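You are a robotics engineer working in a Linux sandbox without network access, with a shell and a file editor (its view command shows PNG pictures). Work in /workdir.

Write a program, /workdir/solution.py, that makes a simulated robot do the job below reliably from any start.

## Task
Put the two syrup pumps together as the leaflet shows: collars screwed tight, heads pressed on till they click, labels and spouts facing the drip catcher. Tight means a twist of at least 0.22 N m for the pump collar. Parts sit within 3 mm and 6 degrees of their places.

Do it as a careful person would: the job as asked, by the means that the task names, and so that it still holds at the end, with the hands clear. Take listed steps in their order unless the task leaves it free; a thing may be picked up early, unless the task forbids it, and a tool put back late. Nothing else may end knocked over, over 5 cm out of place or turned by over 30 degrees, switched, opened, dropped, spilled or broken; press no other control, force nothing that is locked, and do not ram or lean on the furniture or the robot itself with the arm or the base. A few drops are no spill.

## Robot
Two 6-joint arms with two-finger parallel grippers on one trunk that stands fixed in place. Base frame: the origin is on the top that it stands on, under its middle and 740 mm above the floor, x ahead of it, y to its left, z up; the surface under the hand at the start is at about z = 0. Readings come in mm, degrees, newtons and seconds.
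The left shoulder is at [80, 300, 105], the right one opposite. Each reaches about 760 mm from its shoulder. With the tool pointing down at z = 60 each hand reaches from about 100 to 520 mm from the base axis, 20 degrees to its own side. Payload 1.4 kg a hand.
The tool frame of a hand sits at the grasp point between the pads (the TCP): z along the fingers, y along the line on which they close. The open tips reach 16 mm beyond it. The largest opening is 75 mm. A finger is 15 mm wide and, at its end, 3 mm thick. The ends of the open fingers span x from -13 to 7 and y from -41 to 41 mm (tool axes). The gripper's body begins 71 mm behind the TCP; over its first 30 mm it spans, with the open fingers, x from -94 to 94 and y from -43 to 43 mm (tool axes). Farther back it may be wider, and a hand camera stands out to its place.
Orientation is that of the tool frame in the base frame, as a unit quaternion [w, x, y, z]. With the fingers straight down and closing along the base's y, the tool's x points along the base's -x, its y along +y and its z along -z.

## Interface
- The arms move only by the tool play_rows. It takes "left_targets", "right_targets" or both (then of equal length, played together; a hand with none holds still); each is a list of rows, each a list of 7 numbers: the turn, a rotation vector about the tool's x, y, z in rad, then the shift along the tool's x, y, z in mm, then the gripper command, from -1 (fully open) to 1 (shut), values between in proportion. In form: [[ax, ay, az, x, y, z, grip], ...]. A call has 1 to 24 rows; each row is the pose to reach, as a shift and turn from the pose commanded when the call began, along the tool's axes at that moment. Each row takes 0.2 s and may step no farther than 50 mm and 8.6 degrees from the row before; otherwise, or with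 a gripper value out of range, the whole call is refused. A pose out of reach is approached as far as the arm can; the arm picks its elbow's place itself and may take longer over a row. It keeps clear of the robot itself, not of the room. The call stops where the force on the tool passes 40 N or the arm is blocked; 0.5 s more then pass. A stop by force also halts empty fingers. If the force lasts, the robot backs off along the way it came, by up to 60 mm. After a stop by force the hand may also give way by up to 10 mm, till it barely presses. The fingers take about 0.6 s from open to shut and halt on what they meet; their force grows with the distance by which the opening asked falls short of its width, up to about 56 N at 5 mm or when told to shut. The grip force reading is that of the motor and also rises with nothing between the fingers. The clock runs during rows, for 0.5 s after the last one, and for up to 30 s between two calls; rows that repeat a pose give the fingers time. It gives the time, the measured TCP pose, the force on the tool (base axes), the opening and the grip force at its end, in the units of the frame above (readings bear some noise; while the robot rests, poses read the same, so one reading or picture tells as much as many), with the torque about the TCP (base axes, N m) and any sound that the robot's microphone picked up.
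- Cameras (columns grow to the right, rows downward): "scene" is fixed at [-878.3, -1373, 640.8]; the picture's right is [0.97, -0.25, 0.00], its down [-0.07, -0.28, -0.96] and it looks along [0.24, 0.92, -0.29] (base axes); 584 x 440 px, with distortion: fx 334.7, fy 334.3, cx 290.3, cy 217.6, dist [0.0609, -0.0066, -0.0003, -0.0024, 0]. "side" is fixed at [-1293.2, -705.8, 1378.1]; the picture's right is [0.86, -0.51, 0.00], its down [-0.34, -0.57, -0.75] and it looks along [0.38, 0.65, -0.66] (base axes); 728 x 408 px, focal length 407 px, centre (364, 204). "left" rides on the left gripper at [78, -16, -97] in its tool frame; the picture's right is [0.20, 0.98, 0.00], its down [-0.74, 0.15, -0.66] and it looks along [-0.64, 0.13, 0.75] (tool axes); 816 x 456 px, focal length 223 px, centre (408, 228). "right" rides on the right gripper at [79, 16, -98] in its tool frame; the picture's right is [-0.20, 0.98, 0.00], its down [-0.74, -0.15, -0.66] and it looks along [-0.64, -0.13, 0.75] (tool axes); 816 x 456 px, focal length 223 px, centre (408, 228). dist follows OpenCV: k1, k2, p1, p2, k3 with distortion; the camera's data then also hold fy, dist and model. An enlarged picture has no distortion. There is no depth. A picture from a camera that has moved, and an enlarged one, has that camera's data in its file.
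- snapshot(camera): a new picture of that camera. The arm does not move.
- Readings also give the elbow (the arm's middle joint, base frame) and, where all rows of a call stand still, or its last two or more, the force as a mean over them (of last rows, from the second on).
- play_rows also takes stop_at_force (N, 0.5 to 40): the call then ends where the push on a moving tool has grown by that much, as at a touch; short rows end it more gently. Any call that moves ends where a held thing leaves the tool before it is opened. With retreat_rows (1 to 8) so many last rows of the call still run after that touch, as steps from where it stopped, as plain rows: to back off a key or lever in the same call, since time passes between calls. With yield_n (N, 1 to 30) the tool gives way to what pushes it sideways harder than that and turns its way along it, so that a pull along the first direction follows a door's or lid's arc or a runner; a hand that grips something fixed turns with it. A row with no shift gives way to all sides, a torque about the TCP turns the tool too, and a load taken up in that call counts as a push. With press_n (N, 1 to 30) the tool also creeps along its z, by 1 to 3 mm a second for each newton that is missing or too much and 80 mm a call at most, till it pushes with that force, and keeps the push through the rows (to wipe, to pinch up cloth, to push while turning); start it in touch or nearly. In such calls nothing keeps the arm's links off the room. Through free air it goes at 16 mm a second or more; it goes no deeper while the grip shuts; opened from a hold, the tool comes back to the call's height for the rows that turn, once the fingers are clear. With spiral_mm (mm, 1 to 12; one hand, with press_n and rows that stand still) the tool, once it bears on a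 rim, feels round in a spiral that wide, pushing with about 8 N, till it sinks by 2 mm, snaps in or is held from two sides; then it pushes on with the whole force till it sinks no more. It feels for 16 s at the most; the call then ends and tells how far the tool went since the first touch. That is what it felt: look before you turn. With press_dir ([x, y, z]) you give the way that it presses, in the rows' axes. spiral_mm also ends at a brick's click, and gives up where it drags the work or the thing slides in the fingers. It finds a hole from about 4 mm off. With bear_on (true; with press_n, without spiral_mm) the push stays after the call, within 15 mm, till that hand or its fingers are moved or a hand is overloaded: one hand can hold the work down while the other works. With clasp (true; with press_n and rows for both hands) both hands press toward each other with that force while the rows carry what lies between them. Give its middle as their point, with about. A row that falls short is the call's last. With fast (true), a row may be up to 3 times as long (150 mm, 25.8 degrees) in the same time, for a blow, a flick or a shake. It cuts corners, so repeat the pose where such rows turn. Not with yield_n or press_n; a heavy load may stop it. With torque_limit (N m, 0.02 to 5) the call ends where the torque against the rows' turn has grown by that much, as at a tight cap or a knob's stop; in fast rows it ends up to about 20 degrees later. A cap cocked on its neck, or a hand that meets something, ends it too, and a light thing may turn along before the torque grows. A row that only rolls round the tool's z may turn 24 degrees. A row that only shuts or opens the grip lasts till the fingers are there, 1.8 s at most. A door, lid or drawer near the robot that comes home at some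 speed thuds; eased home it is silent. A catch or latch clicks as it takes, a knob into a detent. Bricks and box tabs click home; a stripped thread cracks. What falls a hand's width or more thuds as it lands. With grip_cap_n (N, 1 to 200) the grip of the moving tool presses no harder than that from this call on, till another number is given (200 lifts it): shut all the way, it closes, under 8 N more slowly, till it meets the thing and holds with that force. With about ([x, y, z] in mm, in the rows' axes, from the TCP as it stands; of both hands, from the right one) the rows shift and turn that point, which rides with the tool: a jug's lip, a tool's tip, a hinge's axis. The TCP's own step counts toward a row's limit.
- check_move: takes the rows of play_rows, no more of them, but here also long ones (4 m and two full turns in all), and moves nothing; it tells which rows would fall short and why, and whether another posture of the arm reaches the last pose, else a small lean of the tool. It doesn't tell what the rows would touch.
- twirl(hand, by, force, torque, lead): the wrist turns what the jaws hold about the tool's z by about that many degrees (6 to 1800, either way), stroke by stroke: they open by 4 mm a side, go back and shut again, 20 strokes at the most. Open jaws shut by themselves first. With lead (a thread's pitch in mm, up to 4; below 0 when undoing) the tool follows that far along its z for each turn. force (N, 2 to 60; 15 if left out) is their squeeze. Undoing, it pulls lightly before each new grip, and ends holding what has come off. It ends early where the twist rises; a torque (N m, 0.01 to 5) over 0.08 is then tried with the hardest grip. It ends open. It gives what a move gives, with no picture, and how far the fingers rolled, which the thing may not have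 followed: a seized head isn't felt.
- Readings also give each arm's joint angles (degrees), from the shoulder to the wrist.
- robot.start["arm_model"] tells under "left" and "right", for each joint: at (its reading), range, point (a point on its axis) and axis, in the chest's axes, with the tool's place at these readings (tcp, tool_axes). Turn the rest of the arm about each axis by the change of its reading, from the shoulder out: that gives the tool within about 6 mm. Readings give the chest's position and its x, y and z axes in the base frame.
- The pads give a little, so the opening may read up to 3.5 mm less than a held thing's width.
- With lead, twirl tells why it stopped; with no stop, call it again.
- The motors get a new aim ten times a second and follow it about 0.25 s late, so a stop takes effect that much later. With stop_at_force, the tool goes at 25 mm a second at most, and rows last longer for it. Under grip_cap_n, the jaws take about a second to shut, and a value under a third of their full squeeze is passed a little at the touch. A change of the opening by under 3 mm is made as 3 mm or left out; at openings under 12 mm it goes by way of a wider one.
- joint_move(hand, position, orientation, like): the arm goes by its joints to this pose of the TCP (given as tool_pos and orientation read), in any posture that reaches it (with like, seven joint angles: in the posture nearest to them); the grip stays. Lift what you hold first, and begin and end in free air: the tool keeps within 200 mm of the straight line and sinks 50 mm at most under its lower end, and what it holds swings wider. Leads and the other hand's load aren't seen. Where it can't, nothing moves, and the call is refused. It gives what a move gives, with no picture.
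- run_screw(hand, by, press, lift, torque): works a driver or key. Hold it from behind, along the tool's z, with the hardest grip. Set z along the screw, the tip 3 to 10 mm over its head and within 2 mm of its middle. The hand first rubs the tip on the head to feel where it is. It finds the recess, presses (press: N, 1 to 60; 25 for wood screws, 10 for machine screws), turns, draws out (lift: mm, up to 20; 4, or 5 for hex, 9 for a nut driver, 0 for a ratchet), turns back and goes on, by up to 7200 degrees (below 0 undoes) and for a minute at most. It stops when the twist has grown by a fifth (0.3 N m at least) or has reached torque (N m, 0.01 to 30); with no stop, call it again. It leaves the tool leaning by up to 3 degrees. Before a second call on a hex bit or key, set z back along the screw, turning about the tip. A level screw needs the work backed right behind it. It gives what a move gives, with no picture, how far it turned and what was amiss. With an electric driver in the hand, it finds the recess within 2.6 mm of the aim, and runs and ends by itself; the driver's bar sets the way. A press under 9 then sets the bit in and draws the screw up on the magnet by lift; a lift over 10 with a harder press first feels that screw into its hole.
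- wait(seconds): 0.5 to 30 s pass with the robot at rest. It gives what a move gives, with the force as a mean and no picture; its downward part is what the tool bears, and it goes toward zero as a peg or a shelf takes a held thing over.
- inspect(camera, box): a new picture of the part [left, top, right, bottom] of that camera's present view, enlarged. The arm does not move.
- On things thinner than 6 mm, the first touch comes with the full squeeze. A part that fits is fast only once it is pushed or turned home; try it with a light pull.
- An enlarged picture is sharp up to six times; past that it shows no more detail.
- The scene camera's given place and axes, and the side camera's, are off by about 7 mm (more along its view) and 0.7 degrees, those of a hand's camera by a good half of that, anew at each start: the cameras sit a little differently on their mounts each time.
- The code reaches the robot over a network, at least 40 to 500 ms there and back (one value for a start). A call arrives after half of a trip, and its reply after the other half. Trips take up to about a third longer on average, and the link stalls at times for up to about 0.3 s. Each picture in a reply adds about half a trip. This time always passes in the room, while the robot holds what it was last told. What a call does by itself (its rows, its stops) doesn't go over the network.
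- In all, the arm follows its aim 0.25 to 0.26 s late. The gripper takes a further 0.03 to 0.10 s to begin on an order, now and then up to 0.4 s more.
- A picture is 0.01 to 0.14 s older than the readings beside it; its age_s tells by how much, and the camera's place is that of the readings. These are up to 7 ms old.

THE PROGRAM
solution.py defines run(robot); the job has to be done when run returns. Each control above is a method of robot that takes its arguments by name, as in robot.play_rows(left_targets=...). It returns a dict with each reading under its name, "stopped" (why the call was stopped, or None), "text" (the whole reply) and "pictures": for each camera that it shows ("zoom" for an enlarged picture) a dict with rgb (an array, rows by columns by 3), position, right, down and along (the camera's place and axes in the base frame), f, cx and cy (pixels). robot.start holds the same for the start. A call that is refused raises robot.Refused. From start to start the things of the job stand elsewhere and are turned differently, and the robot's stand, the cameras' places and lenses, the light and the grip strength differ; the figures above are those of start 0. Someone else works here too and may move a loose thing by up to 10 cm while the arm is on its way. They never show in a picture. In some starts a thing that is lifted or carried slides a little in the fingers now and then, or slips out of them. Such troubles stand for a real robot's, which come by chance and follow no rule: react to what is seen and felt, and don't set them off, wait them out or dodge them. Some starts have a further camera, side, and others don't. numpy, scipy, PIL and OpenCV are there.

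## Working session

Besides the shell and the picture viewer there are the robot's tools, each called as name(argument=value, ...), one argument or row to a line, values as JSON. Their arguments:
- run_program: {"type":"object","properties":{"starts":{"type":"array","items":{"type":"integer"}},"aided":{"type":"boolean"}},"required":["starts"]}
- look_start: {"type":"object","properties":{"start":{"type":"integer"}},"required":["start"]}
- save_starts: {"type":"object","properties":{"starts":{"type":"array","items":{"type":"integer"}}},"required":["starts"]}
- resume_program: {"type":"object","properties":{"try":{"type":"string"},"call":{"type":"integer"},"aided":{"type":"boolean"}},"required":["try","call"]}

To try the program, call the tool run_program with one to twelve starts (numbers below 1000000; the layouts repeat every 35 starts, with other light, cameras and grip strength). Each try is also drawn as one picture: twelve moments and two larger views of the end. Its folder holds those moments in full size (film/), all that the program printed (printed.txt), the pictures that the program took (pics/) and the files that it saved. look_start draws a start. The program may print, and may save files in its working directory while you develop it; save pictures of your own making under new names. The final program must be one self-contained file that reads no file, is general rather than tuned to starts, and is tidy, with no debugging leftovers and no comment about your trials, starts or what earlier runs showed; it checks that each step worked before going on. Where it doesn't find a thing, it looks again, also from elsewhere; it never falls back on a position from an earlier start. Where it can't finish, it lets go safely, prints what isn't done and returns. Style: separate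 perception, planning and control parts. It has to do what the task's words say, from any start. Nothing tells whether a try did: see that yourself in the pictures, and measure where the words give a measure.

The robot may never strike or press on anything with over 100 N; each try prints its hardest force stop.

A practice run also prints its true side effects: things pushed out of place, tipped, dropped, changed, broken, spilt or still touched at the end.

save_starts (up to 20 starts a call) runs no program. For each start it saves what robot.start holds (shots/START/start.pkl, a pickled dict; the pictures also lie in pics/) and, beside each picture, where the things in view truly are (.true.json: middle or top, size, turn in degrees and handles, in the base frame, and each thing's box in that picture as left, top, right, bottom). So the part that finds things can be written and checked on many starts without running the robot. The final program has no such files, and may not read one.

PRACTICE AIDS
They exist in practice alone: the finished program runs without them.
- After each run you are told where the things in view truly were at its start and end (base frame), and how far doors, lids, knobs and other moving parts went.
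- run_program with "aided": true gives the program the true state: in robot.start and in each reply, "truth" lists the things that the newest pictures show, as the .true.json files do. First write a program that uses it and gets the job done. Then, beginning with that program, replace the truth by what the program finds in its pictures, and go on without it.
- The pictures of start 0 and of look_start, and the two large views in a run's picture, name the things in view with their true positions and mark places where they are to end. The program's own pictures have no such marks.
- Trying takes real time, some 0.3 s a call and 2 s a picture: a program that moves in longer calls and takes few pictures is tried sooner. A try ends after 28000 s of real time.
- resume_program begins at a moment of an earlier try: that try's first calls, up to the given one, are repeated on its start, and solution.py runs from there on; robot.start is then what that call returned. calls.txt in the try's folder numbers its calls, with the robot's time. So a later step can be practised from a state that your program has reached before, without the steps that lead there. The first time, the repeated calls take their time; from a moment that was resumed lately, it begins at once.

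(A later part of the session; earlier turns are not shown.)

```bash
cd /workdir && cat src/a_geometry.py src/b_shapes.py
```

```text
"""Assembles the two syrup pumps of the leaflet with a two-armed robot.

Parts of this file:
  geometry     poses, arm kinematics and the shapes of the parts
  perception   self-calibration, finding the parts, measuring their poses
  planning     clearance checks, paths, grasps and ways to bring a part to its place
  control      arm motions and the skills that pick, fit, screw and press
  job          the steps of the leaflet in their order, each one checked

Lengths are in mm, angles in degrees, forces in N. A pose is a 4 x 4 matrix in the base frame.
"""
import itertools
from dataclasses import dataclass, field, replace
from functools import cached_property, lru_cache

import cv2
import numpy as np
from scipy import ndimage
from scipy.spatial.transform import Rotation

# ======================================================================================
# Geometry: poses and kinematics
# ======================================================================================

HANDS = ("left", "right")
SIDE = {"left": 1, "right": -1}
OTHER = {"left": "right", "right": "left"}
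UP = np.array([0.0, 0.0, 1.0])
TOOL_DOWN = np.diag([-1.0, 1.0, -1.0])
JOINT_LOW = np.array([-148.0, -88.0, 2.0, -88.0, 2.0, -118.0])
JOINT_HIGH = np.array([173.0, 118.0, 175.0, 88.0, 178.0, 118.0])
SHOULDER_OFFSET, UPPER_ARM, FOREARM, WRIST_DROP = 20.0, 264.0, (245.0, 60.0), 74.0
WRIST_TO_TCP = np.array([-44.0, 0.0, -166.3])
FULL_OPENING = 75.0


def turn(axis, degrees):
    """Rotation matrices about the x (0), y (1) or z (2) axis."""
    angle = np.radians(np.asarray(degrees, float))
    i, j = (axis + 1) % 3, (axis + 2) % 3
    rotation = np.zeros(angle.shape + (3, 3))
    rotation[..., axis, axis] = 1.0
    rotation[..., i, i] = rotation[..., j, j] = np.cos(angle)
    rotation[..., j, i] = np.sin(angle)
    rotation[..., i, j] = -np.sin(angle)
    return rotation


def pose(rotation=np.eye(3), position=(0.0, 0.0, 0.0)):
    rotation, position = np.asarray(rotation, float), np.asarray(position, float)
    result = np.zeros(np.broadcast_shapes(rotation.shape[:-2], position.shape[:-1]) + (4, 4))
    result[..., :3, :3], result[..., :3, 3], result[..., 3, 3] = rotation, position, 1.0
    return result


def shift(x=0.0, y=0.0, z=0.0):
    return pose(position=(x, y, z))


def upright(x, y, z=0.0, yaw=0.0):
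    return pose(turn(2, yaw), (x, y, z))


def inverse(frame):
    back = np.swapaxes(frame[..., :3, :3], -1, -2)
    return pose(back, -np.einsum("...ij,...j->...i", back, frame[..., :3, 3]))


def apply(frame, points):
    """Points given in a frame, expressed in that frame's parent."""
    return np.asarray(points, float) @ frame[:3, :3].T + frame[:3, 3]


def moved(frame, offset):
    """The frame shifted along the base axes."""
    return pose(frame[..., :3, :3], frame[..., :3, 3] + np.asarray(offset, float))


def small_motion(vector):
    """The pose given by a rotation vector in degrees and a shift."""
    return pose(Rotation.from_rotvec(vector[..., :3], degrees=True).as_matrix(), vector[..., 3:])


def rotation_vector(rotation):
    return Rotation.from_matrix(rotation).as_rotvec(degrees=True)


def difference(a, b):
    """Turn and shift from pose b to pose a, along the base axes."""
    return np.concatenate([rotation_vector(a[..., :3, :3] @ np.swapaxes(b[..., :3, :3], -1, -2)),
                           a[..., :3, 3] - b[..., :3, 3]], -1)


def blend(a, b, share):
    """Poses on the straight way from a to b."""
    step = np.multiply.outer(share, difference(b, a))
    return pose(small_motion(step)[..., :3, :3] @ a[:3, :3], a[:3, 3] + step[..., 3:])


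def norm(vectors):
    return np.linalg.norm(vectors, axis=-1)


def unit(vectors):
    return vectors / np.maximum(norm(vectors), 1e-12)[..., None]


def wrap(degrees, period=360.0):
    return (degrees + period / 2) % period - period / 2


def yaw_of(frame):
    return float(np.degrees(np.arctan2(frame[1, 0], frame[0, 0])))


def lean_of(frame):
    """Angle between the frame's z and the vertical."""
    return float(np.degrees(np.arccos(np.clip(frame[2, 2], -1.0, 1.0))))


def arm_base(hand):
    return np.array([60.0, 300.0 * SIDE[hand], 105.0])


def arm_frames(hand, joints):
    """For joint angles (..., 6): a point on each joint's axis, the axes, and the tool pose."""
    q, side = np.moveaxis(np.asarray(joints, float), -1, 0), SIDE[hand]
    swing = turn(2, -side * q[0])
    upper = swing @ turn(1, q[1])
    fore = upper @ turn(1, q[2] - 90)
    wrist = fore @ turn(1, q[3] - 90)
    palm = wrist @ turn(0, side * (q[4] - 90))
    tool = palm @ turn(2, side * q[5])
    shoulder = arm_base(hand) + swing[..., 0] * SHOULDER_OFFSET
    elbow = shoulder + upper[..., 2] * UPPER_ARM
    bend = elbow + fore[..., 0] * FOREARM[0] + fore[..., 2] * FOREARM[1]
    centre = bend - wrist[..., 2] * WRIST_DROP
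    points = np.stack([shoulder - swing[..., 0] * SHOULDER_OFFSET, shoulder, elbow, bend, centre, centre], -2)
    axes = np.stack([-side * swing[..., 2], swing[..., 1], swing[..., 1], swing[..., 1],
                     side * wrist[..., 0], side * palm[..., 2]], -2)
    return points, axes, pose(tool @ TOOL_DOWN, centre + tool @ WRIST_TO_TCP)


def tool_pose(hand, joints):
    return arm_frames(hand, joints)[2]


def joint_angles(hand, tool):
    """Joint angles (..., 6) that give the tool poses; NaN where the arm is too short."""
    side, rotation = SIDE[hand], tool[..., :3, :3] @ TOOL_DOWN
    centre = tool[..., :3, 3] - rotation @ WRIST_TO_TCP - arm_base(hand)
    swing = np.degrees(np.arctan2(centre[..., 1], centre[..., 0]))
    local = turn(2, -swing) @ rotation
    pitch = np.arctan2(local[..., 0, 2], local[..., 2, 2])
    sideways = np.degrees(np.arcsin(np.clip(-local[..., 1, 2], -1.0, 1.0)))
    roll = np.degrees(np.arctan2(local[..., 1, 0], local[..., 1, 1]))
    out = np.hypot(centre[..., 0], centre[..., 1]) - SHOULDER_OFFSET + WRIST_DROP * np.sin(pitch)
    high = centre[..., 2] + WRIST_DROP * np.cos(pitch)
    forearm = np.hypot(*FOREARM)
    cosine = (out ** 2 + high ** 2 - UPPER_ARM ** 2 - forearm ** 2) / (2 * UPPER_ARM * forearm)
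    fold = np.arccos(np.where(np.abs(cosine) <= 1, cosine, np.nan))
    shoulder = np.degrees(np.arctan2(out, high)
                          - np.arctan2(forearm * np.sin(fold), UPPER_ARM + forearm * np.cos(fold)))
    elbow = np.degrees(fold + np.arctan2(FOREARM[1], FOREARM[0]))
    return np.stack([-side * swing, shoulder, elbow, np.degrees(pitch) + 180 - shoulder - elbow,
                     90 + side * sideways, side * roll], -1)


def joint_margin(joints):
    """Degrees left to the nearest end of a joint's range; negative when out of reach."""
    return np.nan_to_num(np.minimum(joints - JOINT_LOW, JOINT_HIGH - joints).min(-1), nan=-99.0)


def gravity_torques(hand, joints):
    """Torque (N m) that the arm's own weight puts on each joint."""
    points, axes, tool = arm_frames(hand, joints)
    centres = [(points[..., k, :] + points[..., k + 1, :]) / 2 for k in (1, 2, 3, 4)]
    centres.append(points[..., 5, :] + tool[..., :3, :3] @ (15.0, 0.0, 60.0))
    torques = np.zeros(np.shape(joints))
    for link, (centre, mass) in enumerate(zip(centres, (1.2, 1.0, 0.45, 0.35, 0.7)), start=1):
        moment = np.cross(centre[..., None, :] - points, -UP * mass * 9.81e-3)
        torques += (moment * axes).sum(-1) * (np.arange(6) <= link)
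    return torques
# ======================================================================================
# Geometry: shapes
# ======================================================================================


class Loft:
    """A solid whose cross-sections along z are rounded rectangles.

    A section is (z, half length, half width, corner radius, middle x, middle y).
    """

    def __init__(self, sections, frame=np.eye(4)):
        self.sections, self.frame = np.array(sorted(map(tuple, sections)), float), frame

    def section_at(self, z):
        return [np.interp(z, self.sections[:, 0], column) for column in self.sections.T[1:]]

    def distance(self, points):
        x, y, z = np.moveaxis(apply(inverse(self.frame), points), -1, 0)
        half_x, half_y, radius, middle_x, middle_y = self.section_at(z)

        def corner(a, b):
            return np.hypot(np.maximum(a, 0), np.maximum(b, 0)) + np.minimum(np.maximum(a, b), 0)

        flat = corner(np.abs(x - middle_x) - half_x + radius, np.abs(y - middle_y) - half_y + radius) - radius
        return corner(flat, np.maximum(self.sections[0, 0] - z, z - self.sections[-1, 0]))

    def corners(self, z):
        """Middles of the four corner arcs at a height, and their radius."""
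        half_x, half_y, radius, middle_x, middle_y = self.section_at(z)
        reach = np.array([[1, 1], [-1, 1], [-1, -1], [1, -1]]) * (half_x - radius, half_y - radius)
        return np.column_stack([reach + (middle_x, middle_y), np.full(4, z)]), radius

    def outline(self, z):
        middles, radius = self.corners(z)
        angles = np.radians(np.linspace(0, 90, 13) + 90 * np.arange(4)[:, None])
        arcs = middles[:, None] + radius * np.stack([np.cos(angles), np.sin(angles), 0 * angles], -1)
        return apply(self.frame, np.vstack([*arcs, arcs[0, :1]]))

    def ribs(self):
        """The lengthwise edges, each as a cone: its two ends and their radii."""
        found = []
        for low, high in zip(self.sections[:-1, 0], self.sections[1:, 0]):
            (starts, start_radius), (ends, end_radius) = self.corners(low), self.corners(high)
            found += [(*apply(self.frame, a), *apply(self.frame, b), start_radius, end_radius)
                      for a, b in zip(starts, ends)]
        return sorted(set(found))

    def surface(self, spacing):
        low, high = self.sections[[0, -1], 0]
        levels = np.linspace(low, high, int((high - low) / spacing) + 2)
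        points = [along_line(self.outline(z), spacing)[0] for z in levels]
        for rim in points[0], points[-1]:
            middle, rings = rim.mean(0), int(norm(rim - rim.mean(0)).max() / spacing) + 1
            points += [middle + (rim[::rings // (k + 1)] - middle) * k / rings for k in range(rings)]
        return np.vstack(points + [self.outline(z)[6::13] for z in (low, high)])


def along_line(line, spacing):
    """Evenly spaced points on a polyline, and its direction at each."""
    steps = np.diff(line, axis=0)
    lengths = np.concatenate([[0], np.cumsum(norm(steps))])
    count = max(int(lengths[-1] / spacing), 1)
    at = (np.arange(count) + 0.5) / count * lengths[-1]
    index = np.clip(np.searchsorted(lengths, at) - 1, 0, len(steps) - 1)
    return line[index] + unit(steps[index]) * (at - lengths[index])[:, None], unit(steps[index])


def lathe(*profile, frame=np.eye(4)):
    """A round solid from (z, radius) pairs."""
    return Loft([(z, radius, radius, radius, 0, 0) for z, radius in profile], frame)


def slab(*layers, radius=0.0, frame=np.eye(4)):
    """A block from (z, (least x, most x), (least y, most y)) layers."""
    return Loft([(z, (x[1] - x[0]) / 2, (y[1] - y[0]) / 2, radius, sum(x) / 2, sum(y) / 2)
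                 for z, x, y in layers], frame)


def box(x, y, z, radius=0.0):
    return slab((z[0], x, y), (z[1], x, y), radius=radius)


def rod(start, end, radius):
    way = np.subtract(end, start, dtype=float)
    return lathe((0, radius), (norm(way), radius),
                 frame=pose(Rotation.align_vectors([way], [UP])[0].as_matrix(), start))


def patch(corner, first_side, second_side):
    """The outline of a printed rectangle."""
    return np.add(corner, np.array([[0, 0], [1, 0], [1, 1], [0, 1], [0, 0]]) @ np.array([first_side, second_side]))


class Shape:
    """The form of one kind of thing: solids less hollows, and the edges that pictures show of it."""

    def __init__(self, solids, hollows=(), marks=()):
        self.solids, self.hollows, self.marks = solids, hollows, marks
        outlines = np.vstack([solid.outline(z) for solid in solids for z in solid.sections[:, 0]])
        self.low, self.high = outlines.min(0), outlines.max(0)
        self.middle, self.radius = (self.low + self.high) / 2, norm(self.high - self.low) / 2
        self.step = max(0.6, (np.prod(self.high - self.low) / 4e5) ** (1 / 3))

    def exact_distance(self, points):
        solid = np.min([solid.distance(points) for solid in self.solids], 0)
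        return np.max([solid] + [-hollow.distance(points) for hollow in self.hollows], 0)

    @cached_property
    def grid(self):
        axes = [np.arange(low, high + self.step, self.step) for low, high in zip(self.low, self.high)]
        return self.exact_distance(np.stack(np.meshgrid(*axes, indexing="ij"), -1)).astype(np.float32)

    def distance(self, points):
        """Signed distance of points, given in the shape's frame, from its surface."""
        boxed = np.clip(points, self.low, self.high)
        inner = ndimage.map_coordinates(self.grid, np.moveaxis((boxed - self.low) / self.step, -1, 0),
                                        order=1, mode="nearest")
        outer = norm(points - boxed)
        return np.where(outer > 0, np.hypot(np.maximum(inner, 0), outer), inner)

    def blocks(self, points, eye, margin):
        """Which points are hidden from the eye by the shape, grown by the margin."""
        way = eye - points + 1e-9
        ends = np.stack([(self.low - margin - points) / way, (self.high + margin - points) / way])
        first, last = np.maximum(ends.min(0).max(1), 0), np.minimum(ends.max(0).min(1), 1)
        hidden, crossing = np.zeros(len(points), bool), first < last
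        share = first[crossing, None] + (last - first)[crossing, None] * np.linspace(0, 1, 36) ** 1.4
        probes = points[crossing, None] + share[..., None] * way[crossing, None]
        hidden[crossing] = self.distance(probes).min(1, initial=np.inf) < margin
        return hidden

    @cached_property
    def fixed_edges(self):
        """Points a millimetre apart on the outlines and marks, and their directions."""
        lines = [loft.outline(z) for loft in (*self.solids, *self.hollows) for z in loft.sections[:, 0]]
        points, ways = (np.vstack(part) for part in zip(*(along_line(line, 1.0) for line in (*lines, *self.marks))))
        on_surface = np.abs(self.exact_distance(points)) < 0.35
        return points[on_surface], ways[on_surface]

    @cached_property
    def ribs(self):
        return np.array([rib for solid in self.solids for rib in solid.ribs()])

    def edges(self, eye, spacing):
        """Points on the edges and on the contours as seen from the eye, and their directions."""
        start, end, radii = self.ribs[:, :3], self.ribs[:, 3:6], self.ribs[:, 6:]
        length, axis = norm(end - start), unit(end - start)
        height = ((eye - start) * axis).sum(1)
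        outward = eye - start - height[:, None] * axis
        cosine = (radii[:, 0] + (radii[:, 1] - radii[:, 0]) * height / length) / norm(outward)
        stride = max(int(round(spacing)), 1)
        found = [(self.fixed_edges[0][::stride], self.fixed_edges[1][::stride])]
        for k in np.flatnonzero(np.abs(cosine) < 1):
            sideways = np.sqrt(1 - cosine[k] ** 2) * np.cross(axis[k], unit(outward[k]))
            for side in (1, -1) if radii[k].any() else (0,):
                normal = cosine[k] * unit(outward[k]) + side * sideways
                found.append(along_line(np.array([start[k], end[k]]) + np.outer(radii[k], normal), stride))
        return np.vstack([part[0] for part in found]), np.vstack([part[1] for part in found])

    @cached_property
    def skins(self):
        """For each solid, points that cover its outside."""
        spacing = np.clip(self.radius / 9, 4.0, 12.0)
        skins = [solid.surface(spacing) for solid in self.solids]
        return [skin[np.unique(np.round(skin / spacing * 3), axis=0, return_index=True)[1]] for skin in skins]

    @cached_property
    def surface(self):
        points = np.vstack(self.skins)
        return points[np.abs(self.exact_distance(points)) < 0.5]


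@dataclass(eq=False)
class Body:
    """A shape at a place."""
    shape: Shape
    pose: np.ndarray

    @property
    def middle(self):
        return apply(self.pose, self.shape.middle)

    @property
    def bounds(self):
        reach = np.abs(self.pose[:3, :3]) @ (self.shape.high - self.shape.low) / 2
        return self.middle - reach, self.middle + reach

    def distance(self, points):
        return self.shape.distance(apply(inverse(self.pose), points))

    def hides(self, points, eye, margin):
        back = inverse(self.pose)
        return self.shape.blocks(apply(back, points), apply(back, eye), margin)


def span(half, middle=0.0):
    return middle - half, middle + half


SOCKET_X, SOCKET_Y, STAND_FLOOR, STAND_TOP, TRAY_Y, TRAY_RIM = 46.0, 30.5, 8.0, 48.0, -31.0, 15.5
JAR_TOP, BARREL_SEAT, BARREL_TOP, BORE_FLOOR = 134.0, 118.0, 133.0, 65.0
SPRING_TOP, PLUNGER_TOP, COLLAR_TOP, HEAD_TOP, CATCHER_TOP = 30.0, 75.0, 31.0, 27.0, 17.0
DRAINER_FLOOR, DRAINER_SOCKET_X = 8.0, -28.0
LABEL = patch((-20, -28, 58), (40, 0, 0), (0, 0, 34))

JAR = Shape([Loft([(0, 28, 28, 6, 0, 0), (112, 28, 28, 6, 0, 0), (119, 25.6, 25.6, 6, 0, 0)]),
             lathe((118, 16.1), (JAR_TOP, 16.1))],
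            [lathe((5, 11.5), (131.5, 11.5), (JAR_TOP, 13.6), (JAR_TOP + 9, 13.6))])
SHAPES = {
    "stand": Shape(
        [box(span(87.7), span(65.7), (0, STAND_FLOOR)), box(span(85), (-63.5, -2), (STAND_FLOOR, TRAY_RIM))]
        + [box(span(33, x), span(33, SOCKET_Y), (STAND_FLOOR, STAND_TOP)) for x in (-SOCKET_X, SOCKET_X)],
        [slab(*[(z, span(half, x), span(half, SOCKET_Y))
                for z, half in ((STAND_FLOOR, 29), (43, 29), (STAND_TOP, 31), (60, 31))])
         for x in (-SOCKET_X, SOCKET_X)]
        + [slab(*[(z, span(81 + more), (-59.5 - more, -2.5)) for z, more in ((STAND_FLOOR, 0), (10.5, 0), (TRAY_RIM, 2), (25, 2))]),
           box(span(13), (-10, 10), (STAND_FLOOR, 25))]),
    "catcher": Shape([box(span(79.6), span(26.6), (0, 16.4), radius=2)],
                     marks=[np.array([[x - 2.2, y, 16.7], [x + 2.2, y, 16.7]])
                            for x in np.linspace(-69.3, 69.3, 16) for y in (-22.4, 22.4)]
                     + [np.array([[x, -22, 16.7], [x, 22, 16.7]]) for x in (-72, 72)]),
    "brown jar": JAR,
    "honey jar": JAR,
    "barrel": Shape([lathe((0, 2.7), (3, 4), (52, 4), (63, 11), (BARREL_SEAT, 11)),
                     lathe((BARREL_SEAT, 16.2), (121, 16.2)), lathe((121, 11.45), (BARREL_TOP, 11.45))],
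                    [lathe((BORE_FLOOR, 8.6), (130, 8.6), (BARREL_TOP, 10), (BARREL_TOP + 9, 10))]),
    "spring": Shape([lathe((0, 7), (SPRING_TOP, 7))], [lathe((-9, 5.5), (SPRING_TOP, 5.5), (SPRING_TOP + 9, 5.5))]),
    "plunger": Shape([lathe((0, 8), (20, 8)), lathe((20, 4), (73.5, 4), (PLUNGER_TOP, 2.8))]),
    "collar": Shape([lathe((0, 21), (29, 21), (COLLAR_TOP, 19))],
                    [lathe((-9, 17), (0, 17), (27, 17)), lathe((20, 4.8), (COLLAR_TOP, 4.8), (40, 4.8))]),
    "head": Shape([lathe((0, 9), (15, 9)), lathe((15, 14), (25, 14), (HEAD_TOP, 12)),
                   rod((0, 0, 21), (0, -49, 19), 3.5), rod((0, -49, 19), (0, -55, 12), 3.3)],
                  [lathe((-9, 4.3), (0, 4.3), (12, 4.3))]),
    "drainer": Shape([box(span(110), span(30), (0, DRAINER_FLOOR)),
                      lathe((DRAINER_FLOOR, 4), (14, 4), (19, 1.8), frame=shift(-84)),
                      lathe((DRAINER_FLOOR, 12.4), (24, 12.4), frame=shift(DRAINER_SOCKET_X)),
                      lathe((DRAINER_FLOOR, 12), (18, 12), frame=shift(28)),
                      lathe((DRAINER_FLOOR, 8.3), (48, 8.3), frame=shift(84))],
                     [lathe((DRAINER_FLOOR, 9.2), (24, 9.2), (40, 9.2), frame=shift(x)) for x in (DRAINER_SOCKET_X, 28)]),
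    "leaflet": Shape([slab((3, span(210), (-97, -91)), (265, span(210), (53, 59))), box(span(210), span(96), (0, 3))]),
}

FINGER = Shape([slab((16, (-13, 7), (0, 3)), (-55, (-94, 8), (0, 21)), (-71, (-94, 8), (0, 21)))])
PALM = Shape([box((-88, 2), span(50), (-100, -71)), lathe((-195, 30), (-95, 30), frame=shift(-44))])
HAND_CAMERA = Shape([box((72, 102), span(32), (-124, -92)), rod((-15, 0, -122), (80, 0, -112), 8)])
LINK_RADII = (38.0, 45.0, 36.0)
LINKS = [Shape([lathe((-radius / 2, radius), (length + radius / 2, radius))])
         for length, radius in zip((UPPER_ARM, np.hypot(*FOREARM), WRIST_DROP), LINK_RADII)]
ARM_FOOT = Shape([lathe((0, 46), (140, 46)), box(span(38), span(102), (0, 3))])
ROBOT_BASE = [Body(Shape([lathe((0, 54), (105, 54), (115, 46), (400, 46))]), shift())] + [
    Body(ARM_FOOT, shift(*arm_base(hand)[:2])) for hand in HANDS]


def finger_bodies(tool, opening):
    return [Body(FINGER, tool @ pose(np.diag([1.0, side, 1.0]), (0, side * opening / 2, 0))) for side in (1, -1)]


def hand_bodies(tool, opening):
    return finger_bodies(tool, opening) + [Body(PALM, tool)]


def link_bodies(hand, joints):
    points, axes, _ = arm_frames(hand, joints)
    ways = unit(np.diff(points[1:5], axis=0))
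    return [Body(link, pose(np.column_stack([np.cross(axes[1], way), axes[1], way]), start))
            for link, start, way in zip(LINKS, points[1:4], ways)]


def arm_bodies(hand, joints, tool, opening):
    return hand_bodies(tool, opening) + [Body(HAND_CAMERA, tool)] + link_bodies(hand, joints)
```

```bash
cd /workdir && cat src/c_calibration.py src/d_fitting.py
```

```text
# ======================================================================================
# Perception: pictures and self-calibration
# ======================================================================================

CAMERA_MOUNT = {
    "left": pose(Rotation.from_matrix([[0.2030, -0.7384, -0.6431], [0.9792, 0.1531, 0.1332],
                                       [0.0, -0.6567, 0.7541]]).as_matrix(), (78.85, -15.65, -97.15)),
    "right": pose(Rotation.from_matrix([[-0.2030, -0.7384, -0.6431], [0.9792, -0.1531, -0.1332],
                                        [0.0, -0.6567, 0.7541]]).as_matrix(), (78.55, 17.85, -98.75)),
}
WIDE_SIZE, WIDE_FOCAL = np.array([816, 456]), 223.0


@dataclass
class View:
    """One picture of a hand camera, with the state of that arm."""
    hand: str
    rgb: np.ndarray
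    focal: float
    centre: np.ndarray
    joints: np.ndarray
    play: float
    opening: float
    camera: np.ndarray = None
    mount: np.ndarray = None
    robot: list = ()
    cache: dict = field(default_factory=dict)

    @property
    def eye(self):
        return self.camera[:3, 3]

    def own_hand(self):
        return hand_bodies(self.camera @ inverse(self.mount), self.opening)

    def project(self, points):
        """Pixel coordinates (OpenCV's convention) and depths of base-frame points."""
        local = (points - self.camera[:3, 3]) @ self.camera[:3, :3]
        depth = local[..., 2]
        return local[..., :2] / np.maximum(depth, 1.0)[..., None] * self.focal + self.centre, depth

    def rays(self, pixels):
        """Directions, in the camera's frame, of the rays through pixels."""
        flat = (np.asarray(pixels, float) - self.centre) / self.focal
        return unit(np.concatenate([flat, np.ones(flat.shape[:-1] + (1,))], -1))

    def inside(self, pixels, depth, border=2.0):
        size = np.array(self.rgb.shape[1::-1])
        return (depth > 20) & ((pixels >= border) & (pixels <= size - 1 - border)).all(-1)


def covered(view, bodies, grow=0):
    """The pixels that the outlines of the bodies' solids enclose."""
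    mask = np.zeros(view.rgb.shape[:2], np.uint8)
    for body in bodies:
        for points in body.shape.skins:
            pixels, depth = view.project(apply(body.pose, points))
            if (depth > 8).sum() > 2:
                cv2.fillConvexPoly(mask, cv2.convexHull(np.round(pixels[depth > 8]).astype(np.int32)), 1)
    return cv2.dilate(mask, np.ones((2 * grow + 1,) * 2, np.uint8)) > 0


class ArmModel:
    """How one arm and its camera truly stand for given motor readings.

    Each joint has an offset, bends under gravity and has some play; the camera sits a
    little off its nominal mount, and so does the arm's base.
    """
    OFFSET, CAMERA, BEND, PLAY, BASE = (slice(6 * k, 6 * k + 6) for k in range(5))
    EXPECTED = np.array([0] * 12 + [0, 0.045, 0.05, 0.33, 0.55, 0.5] + [0.12, 0.15, 0.12, 0.1, 0.1, 0.02]
                        + [0, -1.0, 0, 0, 0, 0])
    SPREAD = np.array([1.0, 1.0, 1.0, 2.0, 2.0, 2.0] + [0.4] * 3 + [3.0] * 3 + [1e-3, 0.01, 0.02, 0.06, 0.2, 0.2]
                      + [0.04, 0.01, 0.01, 0.01, 0.05, 0.02] + [0.5, 0.5, 0.01, 4.0, 4.0, 1.5])

    def __init__(self, hand, values=EXPECTED):
        self.hand, self.values = hand, values.copy()

    def joint_error(self, joints, play):
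        load = gravity_torques(self.hand, joints)
        side = np.tanh(load / [1.0, 0.5, 0.5, 0.05, 0.05, 0.05])
        side[..., 0] = play
        return self.values[self.OFFSET] + self.values[self.BEND] * load + self.values[self.PLAY] * side

    def mount(self):
        return CAMERA_MOUNT[self.hand] @ small_motion(self.values[self.CAMERA])

    def base(self):
        foot = arm_base(self.hand) * (1, 1, 0)
        return shift(*foot) @ small_motion(self.values[self.BASE]) @ shift(*-foot)

    def tool(self, joints, play=0.0):
        return self.base() @ tool_pose(self.hand, joints + self.joint_error(joints, play))

    def camera(self, joints, play=0.0):
        return self.tool(joints, play) @ self.mount()

    def motor_angles(self, tool, play=0.0):
        """The readings at which the tool truly has the given poses."""
        true = joint_angles(self.hand, inverse(self.base()) @ tool)
        return true - self.joint_error(true - self.joint_error(true, play), play)


def find_features(view):
    """Rays and descriptors of the room's features, taken from an angle-true copy of a wide view."""
    scale, half = 600.0, np.array([376.0, 260.0])
    grid = (np.stack(np.meshgrid(np.arange(2 * half[0]), np.arange(2 * half[1])), -1) - half) / scale

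    def flat(points):
        return 2 * points / (1 - (points ** 2).sum(-1, keepdims=True))

    source = (flat(grid) * view.focal + view.centre).astype(np.float32)
    grey = cv2.remap(cv2.cvtColor(view.rgb, cv2.COLOR_RGB2GRAY), source, None, cv2.INTER_CUBIC)
    free = cv2.remap(np.uint8(~covered(view, view.own_hand(), 8)), source, None, cv2.INTER_NEAREST)
    sift = cv2.SIFT_create(2000, contrastThreshold=0.015, enable_precise_upscale=True)
    points, descriptors = sift.detectAndCompute(grey, cv2.erode(free, np.ones((7, 7), np.uint8)))
    if descriptors is None:
        return np.zeros((0, 3)), np.zeros((0, 128), np.float32)
    pixels = flat((np.array([point.pt for point in points]) - half) / scale) * view.focal + view.centre
    return view.rays(pixels), np.sqrt(descriptors / descriptors.sum(1, keepdims=True))


def find_lines(view):
    """For each long straight edge: the normal of its plane through the camera, and its length."""
    found = cv2.createLineSegmentDetector().detect(cv2.cvtColor(view.rgb, cv2.COLOR_RGB2GRAY))[0]
    ends = np.zeros((0, 2, 2)) if found is None else found.reshape(-1, 2, 2)
    middle = ends.mean(1).astype(int)
    ends = ends[~covered(view, view.own_hand(), 8)[middle[:, 1], middle[:, 0]]]
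    normals = np.cross(view.rays(ends[:, 0]), view.rays(ends[:, 1]))
    long = norm(normals) > 0.08
    return unit(normals[long]), norm(normals[long])


def match_features(first, second):
    """Pairs of rays that show the same feature and agree on one relative camera pose."""
    if min(len(first[0]), len(second[0])) < 20:
        return None
    likeness = first[1] @ second[1].T
    rows, best = np.arange(len(likeness)), likeness.argmax(1)
    top, mutual = likeness[rows, best], likeness.argmax(0)[best] == rows
    likeness[rows, best] = 0
    distinct = mutual & (1 - top < 0.64 * (1 - likeness.max(1)))
    a, b = first[0][distinct], second[0][best[distinct]]
    if len(a) < 14:
        return None
    _, agree = cv2.findEssentialMat(a[:, :2] / a[:, 2:], b[:, :2] / b[:, 2:], np.eye(3),
                                    cv2.USAC_ACCURATE, 0.999, 2.0 / WIDE_FOCAL)
    if agree is None or agree.sum() < 12:
        return None
    return a[agree.ravel() > 0], b[agree.ravel() > 0]


class Calibration:
    """Fits both arm models to features shared by wide views and to the room's upright edges."""
    VIEW_SPREAD = np.array([0.04, 0.04, 0.05, 0.2, 0.2, 0.2])
    RAY_NOISE = 0.6 / WIDE_FOCAL

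    def __init__(self):
        self.models = {hand: ArmModel(hand) for hand in HANDS}
        self.views, self.features, self.lines, self.pairs = [], [], [], []

    def add(self, view):
        features = find_features(view)
        for index, earlier in enumerate(self.features):
            rays = match_features(earlier, features)
            if rays:
                self.pairs.append((index, len(self.views), *rays))
        self.views.append(view)
        self.features.append(features)
        self.lines.append(find_lines(view))

    def _cameras(self, values):
        cameras = np.zeros((len(self.views), 4, 4))
        for hand, own in zip(HANDS, values[:60].reshape(2, 30)):
            mine = [k for k, view in enumerate(self.views) if view.hand == hand]
            cameras[mine] = ArmModel(hand, own).camera(np.array([self.views[k].joints for k in mine]),
                                                       np.array([self.views[k].play for k in mine]))
        slack = values[60:].reshape(-1, 6)
        return pose(small_motion(slack)[:, :3, :3] @ cameras[:, :3, :3], cameras[:, :3, 3] + slack[:, 3:])

    def _epipolar_system(self, cameras, tolerance):
        """Normal equations of the matches for a small turn and shift of each camera."""
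        hessian, gradient, misses = np.zeros((6 * len(cameras),) * 2), np.zeros(6 * len(cameras)), []
        for i, j, rays_i, rays_j in self.pairs:
            a, b = rays_i @ cameras[i, :3, :3].T, rays_j @ cameras[j, :3, :3].T
            base = cameras[j, :3, 3] - cameras[i, :3, 3]
            normal, across_a, across_b = np.cross(a, b), np.cross(b, base), np.cross(base, a)
            size = np.sqrt((across_a ** 2 + across_b ** 2).sum(1) + 25.0)[:, None]
            miss = normal @ base / size[:, 0]
            by_shift = (normal - miss[:, None] * (np.cross(across_a, b) + np.cross(a, across_b)) / size) / size
            rows = np.hstack([np.radians(np.cross(a, across_a)) / size, -by_shift,
                              np.radians(np.cross(b, across_b)) / size, by_shift])
            weight = 1 / (1 + (miss / tolerance) ** 2) ** 2 / self.RAY_NOISE ** 2
            index = np.r_[6 * i:6 * i + 6, 6 * j:6 * j + 6]
            hessian[np.ix_(index, index)] += rows.T @ (rows * weight[:, None])
            gradient[index] += rows.T @ (miss * weight)
            misses.append(np.abs(miss))
        return hessian, gradient, np.concatenate(misses)

    def _add_plumb_lines(self, cameras, tolerance, hessian, gradient):
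        for index, (normals, lengths) in enumerate(self.lines):
            turned = normals @ cameras[index, :3, :3].T
            rows, noise = np.radians(np.cross(turned, UP)), 0.0006 / np.minimum(lengths, 0.3)
            weight = 1 / (1 + (turned[:, 2] / np.maximum(noise, tolerance / 3)) ** 2) ** 2 / noise ** 2
            own = slice(6 * index, 6 * index + 3)
            hessian[own, own] += rows.T @ (rows * weight[:, None])
            gradient[own] += rows.T @ (turned[:, 2] * weight)

    def solve(self):
        """Updates the arm models and the views' cameras; returns the typical miss in pixels."""
        if not self.pairs:
            return np.inf
        count = len(self.views)
        expected = np.concatenate([ArmModel.EXPECTED] * 2 + [np.zeros(6 * count)])
        spread = np.concatenate([ArmModel.SPREAD] * 2 + [self.VIEW_SPREAD] * count)
        values = expected.copy()
        for step in range(30):
            cameras = self._cameras(values)
            chain = np.column_stack([difference(self._cameras(values + 1e-3 * axis), cameras).ravel() / 1e-3
                                     for axis in np.eye(len(values))[:60]] + [np.eye(6 * count)])
            tolerance = max(0.1 * 0.7 ** step, 1.3 * self.RAY_NOISE)
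            hessian, gradient, misses = self._epipolar_system(cameras, tolerance)
            if tolerance < 0.05:
                self._add_plumb_lines(cameras, max(0.1 * 0.85 ** step, tolerance), hessian, gradient)
            trust = (1.3 * self.RAY_NOISE / tolerance) ** 2
            values -= np.linalg.solve(trust * chain.T @ hessian @ chain + np.diag(spread ** -2),
                                      trust * chain.T @ gradient + (values - expected) / spread ** 2)
        for hand, own in zip(HANDS, values[:60].reshape(2, 30)):
            self.models[hand].values = own.copy()
        for view, camera in zip(self.views, self._cameras(values)):
            view.camera, view.mount = camera, self.models[view.hand].mount()
        return float(np.median(misses) * WIDE_FOCAL)
# ======================================================================================
# Perception: measuring a pose by the edges in pictures
# ======================================================================================

RANDOM = np.random.default_rng(0)


@dataclass
class Fit:
    """A measured pose, the share of its edges that the pictures show, and how many were in sight."""
    pose: np.ndarray
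    support: float
    seen: int


def freedom(turns, shifts, axes=np.eye(3)):
    """Columns of likely turns (degrees) and shifts (mm) about and along the given axes."""
    columns = np.kron(np.eye(2), axes) * np.concatenate([turns, shifts])
    return columns[:, norm(columns.T) > 0]


def displaced(frame, pivot, motion):
    return shift(*pivot) @ small_motion(motion) @ shift(*-pivot) @ frame


def smoothed(view, step):
    octave = int(max(np.round(np.log2(step)), 0))
    if octave not in view.cache:
        view.cache[octave] = cv2.GaussianBlur(view.rgb, (0, 0), 0.7 * 2 ** octave)
    return view.cache[octave].astype(np.float32)


def edges_across(view, pixels, across, step, count=5):
    """Offsets (pixels) and strengths of the clearest picture edges along lines across the given points."""
    ticks, along = np.arange(-18, 19) * step, across[:, ::-1] * (1, -1)
    picture = smoothed(view, step)
    line = pixels[:, None] + ticks[:, None] * across[:, None]
    colours = np.array([cv2.remap(picture, (line + k * 1.6 * max(step, 1) * along[:, None]).astype(np.float32), None,
                                  cv2.INTER_LINEAR, borderMode=cv2.BORDER_REPLICATE) for k in (-1, 0, 1)])
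    slopes = (colours[:, :, 2:] - colours[:, :, :-2]) / min(step, 1)
    slope = norm(slopes.mean(0))
    clarity = slope * (slope / (norm(slopes).mean(0) + 1e-6)) ** 2 / (colours[1, :, 1:-1].mean(-1) + 50)
    before, here, after = slope[:, :-2], slope[:, 1:-1], slope[:, 2:]
    strengths = np.where((here > before) & (here >= after), 1 - 1 / (1 + (clarity[:, 1:-1] / 0.09) ** 2), 0)
    offsets = ticks[2:-2] + step * np.clip((before - after) / (2 * (before + after - 2 * here) - 1e-6), -1, 1)
    best = np.argsort(-strengths * (1 - 0.3 * np.abs(ticks[2:-2]) / ticks[-1]), axis=1)[:, :count]
    return np.take_along_axis(offsets, best, 1), np.take_along_axis(strengths, best, 1)


def visible_edges(view, body, occluders, most):
    """Edge points of the body that the view should show: places, pixels, pixel normals and pixels per mm."""
    scale = view.focal / max(view.project(body.middle)[1], 60.0)
    points, ways = body.shape.edges(apply(inverse(body.pose), view.eye), 3.0 / scale)
    points, ways = apply(body.pose, points), ways @ body.pose[:3, :3].T
    pixels, depth = view.project(points)
    along = view.project(points + ways)[0] - pixels
    keep = np.flatnonzero(view.inside(pixels, depth, 4.0) & (norm(along) > 0.15 * view.focal / np.maximum(depth, 1)))
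    keep = keep[::len(keep) // (2 * most) + 1]
    for other, margin in [(other, 0.5) for other in view.own_hand()] + [(body, -0.35)] + [
            (other, -0.35) for other in occluders]:
        keep = keep[~other.hides(points[keep], view.eye, margin)]
    return points[keep], pixels[keep], unit(along[keep])[:, ::-1] * (1, -1), view.focal / depth[keep]


def edge_clues(view, body, pivot, motions, share, occluders, most):
    """For the body's edge points: pixels moved per motion, nearby picture edges, and the noise to expect."""
    points, pixels, across, scale = visible_edges(view, body, occluders, most)
    if len(points) < 6:
        return None
    travel = np.cross(np.radians(motions[:3].T)[:, None], points - pivot) + motions[3:].T[:, None]
    rates = ((view.project(points + 0.01 * travel)[0] - pixels) * across).sum(-1).T / 0.01
    step = max(0.6, (2.5 * share * np.percentile(norm(rates), 90) + 3) / 16)
    offsets, strengths = edges_across(view, pixels, across, step)
    noise = np.maximum(np.hypot(0.55, 0.2 * scale), 0.7 * step)
    return rates / noise[:, None], offsets / noise[:, None], strengths, np.full(len(points), 1 / (2 + len(points) / 40))


def best_state(state, share, rates, offsets, strengths, weights):
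    """The motion, near the given one, that lays most edge points on picture edges."""
    strengths = strengths / (1 + 0.15 * strengths.sum(1, keepdims=True))

    def matches(steps, width):
        misses = offsets - (steps @ rates.T)[..., None]
        return misses, strengths * np.exp(-0.5 * (misses / width) ** 2)

    def scores(steps, likeness):
        return np.log(0.12 + likeness) @ weights - 0.5 * ((state + steps) ** 2).sum(1)

    ticks = np.arange(-30.0, 31.0)
    table = (strengths[:, None] * np.exp(-0.5 * ((offsets[:, None] - ticks[:, None]) / 2.0) ** 2)).sum(-1)
    steps = RANDOM.normal(size=(int(40 + 900 * share), len(state))) * share * 1.1
    steps[0] = 0
    cells = np.clip(np.round(steps @ rates.T).astype(int) + 30, 0, 60)
    steps = steps[np.argsort(-scores(steps, table[np.arange(len(table)), cells]))[:int(6 + 20 * share)]]
    products = (rates[:, :, None] * rates[:, None]).reshape(len(rates), -1)
    for width in (2.5, 2.0, 2.0, 1.5, 1.5, 1.2, 1.0, 1.0, 1.0, 1.0):
        misses, likeness = matches(steps, width)
        pull = likeness / (0.12 + likeness.sum(-1, keepdims=True)) * weights[:, None] / width ** 2
        stiffness = (pull.sum(-1) @ products).reshape(-1, len(state), len(state)) + np.eye(len(state))
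        force = (pull * misses).sum(-1) @ rates - state - steps
        steps = steps + 1.4 * np.linalg.solve(stiffness, force[..., None])[..., 0]
    return state + steps[np.argmax(scores(steps, matches(steps, 1.0)[1].sum(-1)))]


def fit_pose(body, motions, views, occluders=(), pivot=None, most=200):
    """Moves the body, within the given likely motions, till its edges lie on those of the views."""
    pivot = body.middle if pivot is None else pivot
    occluders = [other for other in occluders if norm(other.middle - body.middle) < other.shape.radius + 260]
    doubt = (np.radians(norm(motions[:3].T)) * body.shape.radius + norm(motions[3:].T)).max()
    shares = [1.0] + [0.3 ** k for k in range(1, 5) if doubt * 0.3 ** (k - 1) > 0.8] + [0.0]
    state = np.zeros(motions.shape[1])
    for share in shares:
        trial = Body(body.shape, displaced(body.pose, pivot, motions @ state))
        clues = [edge_clues(view, trial, pivot, motions, share, occluders, most) for view in views]
        if not any(clues):
            return Fit(body.pose, 0.0, 0)
        rates, offsets, strengths, weights = (np.concatenate(part) for part in zip(*filter(None, clues)))
        before, state = state, best_state(state, share, rates, offsets, strengths, weights)
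    misses = offsets - (rates @ (state - before))[:, None]
    shown = (strengths * np.exp(-0.5 * (misses / 1.3) ** 2)).max(1)
    return Fit(displaced(body.pose, pivot, motions @ state), float(np.average(shown, weights=weights)), len(shown))
```

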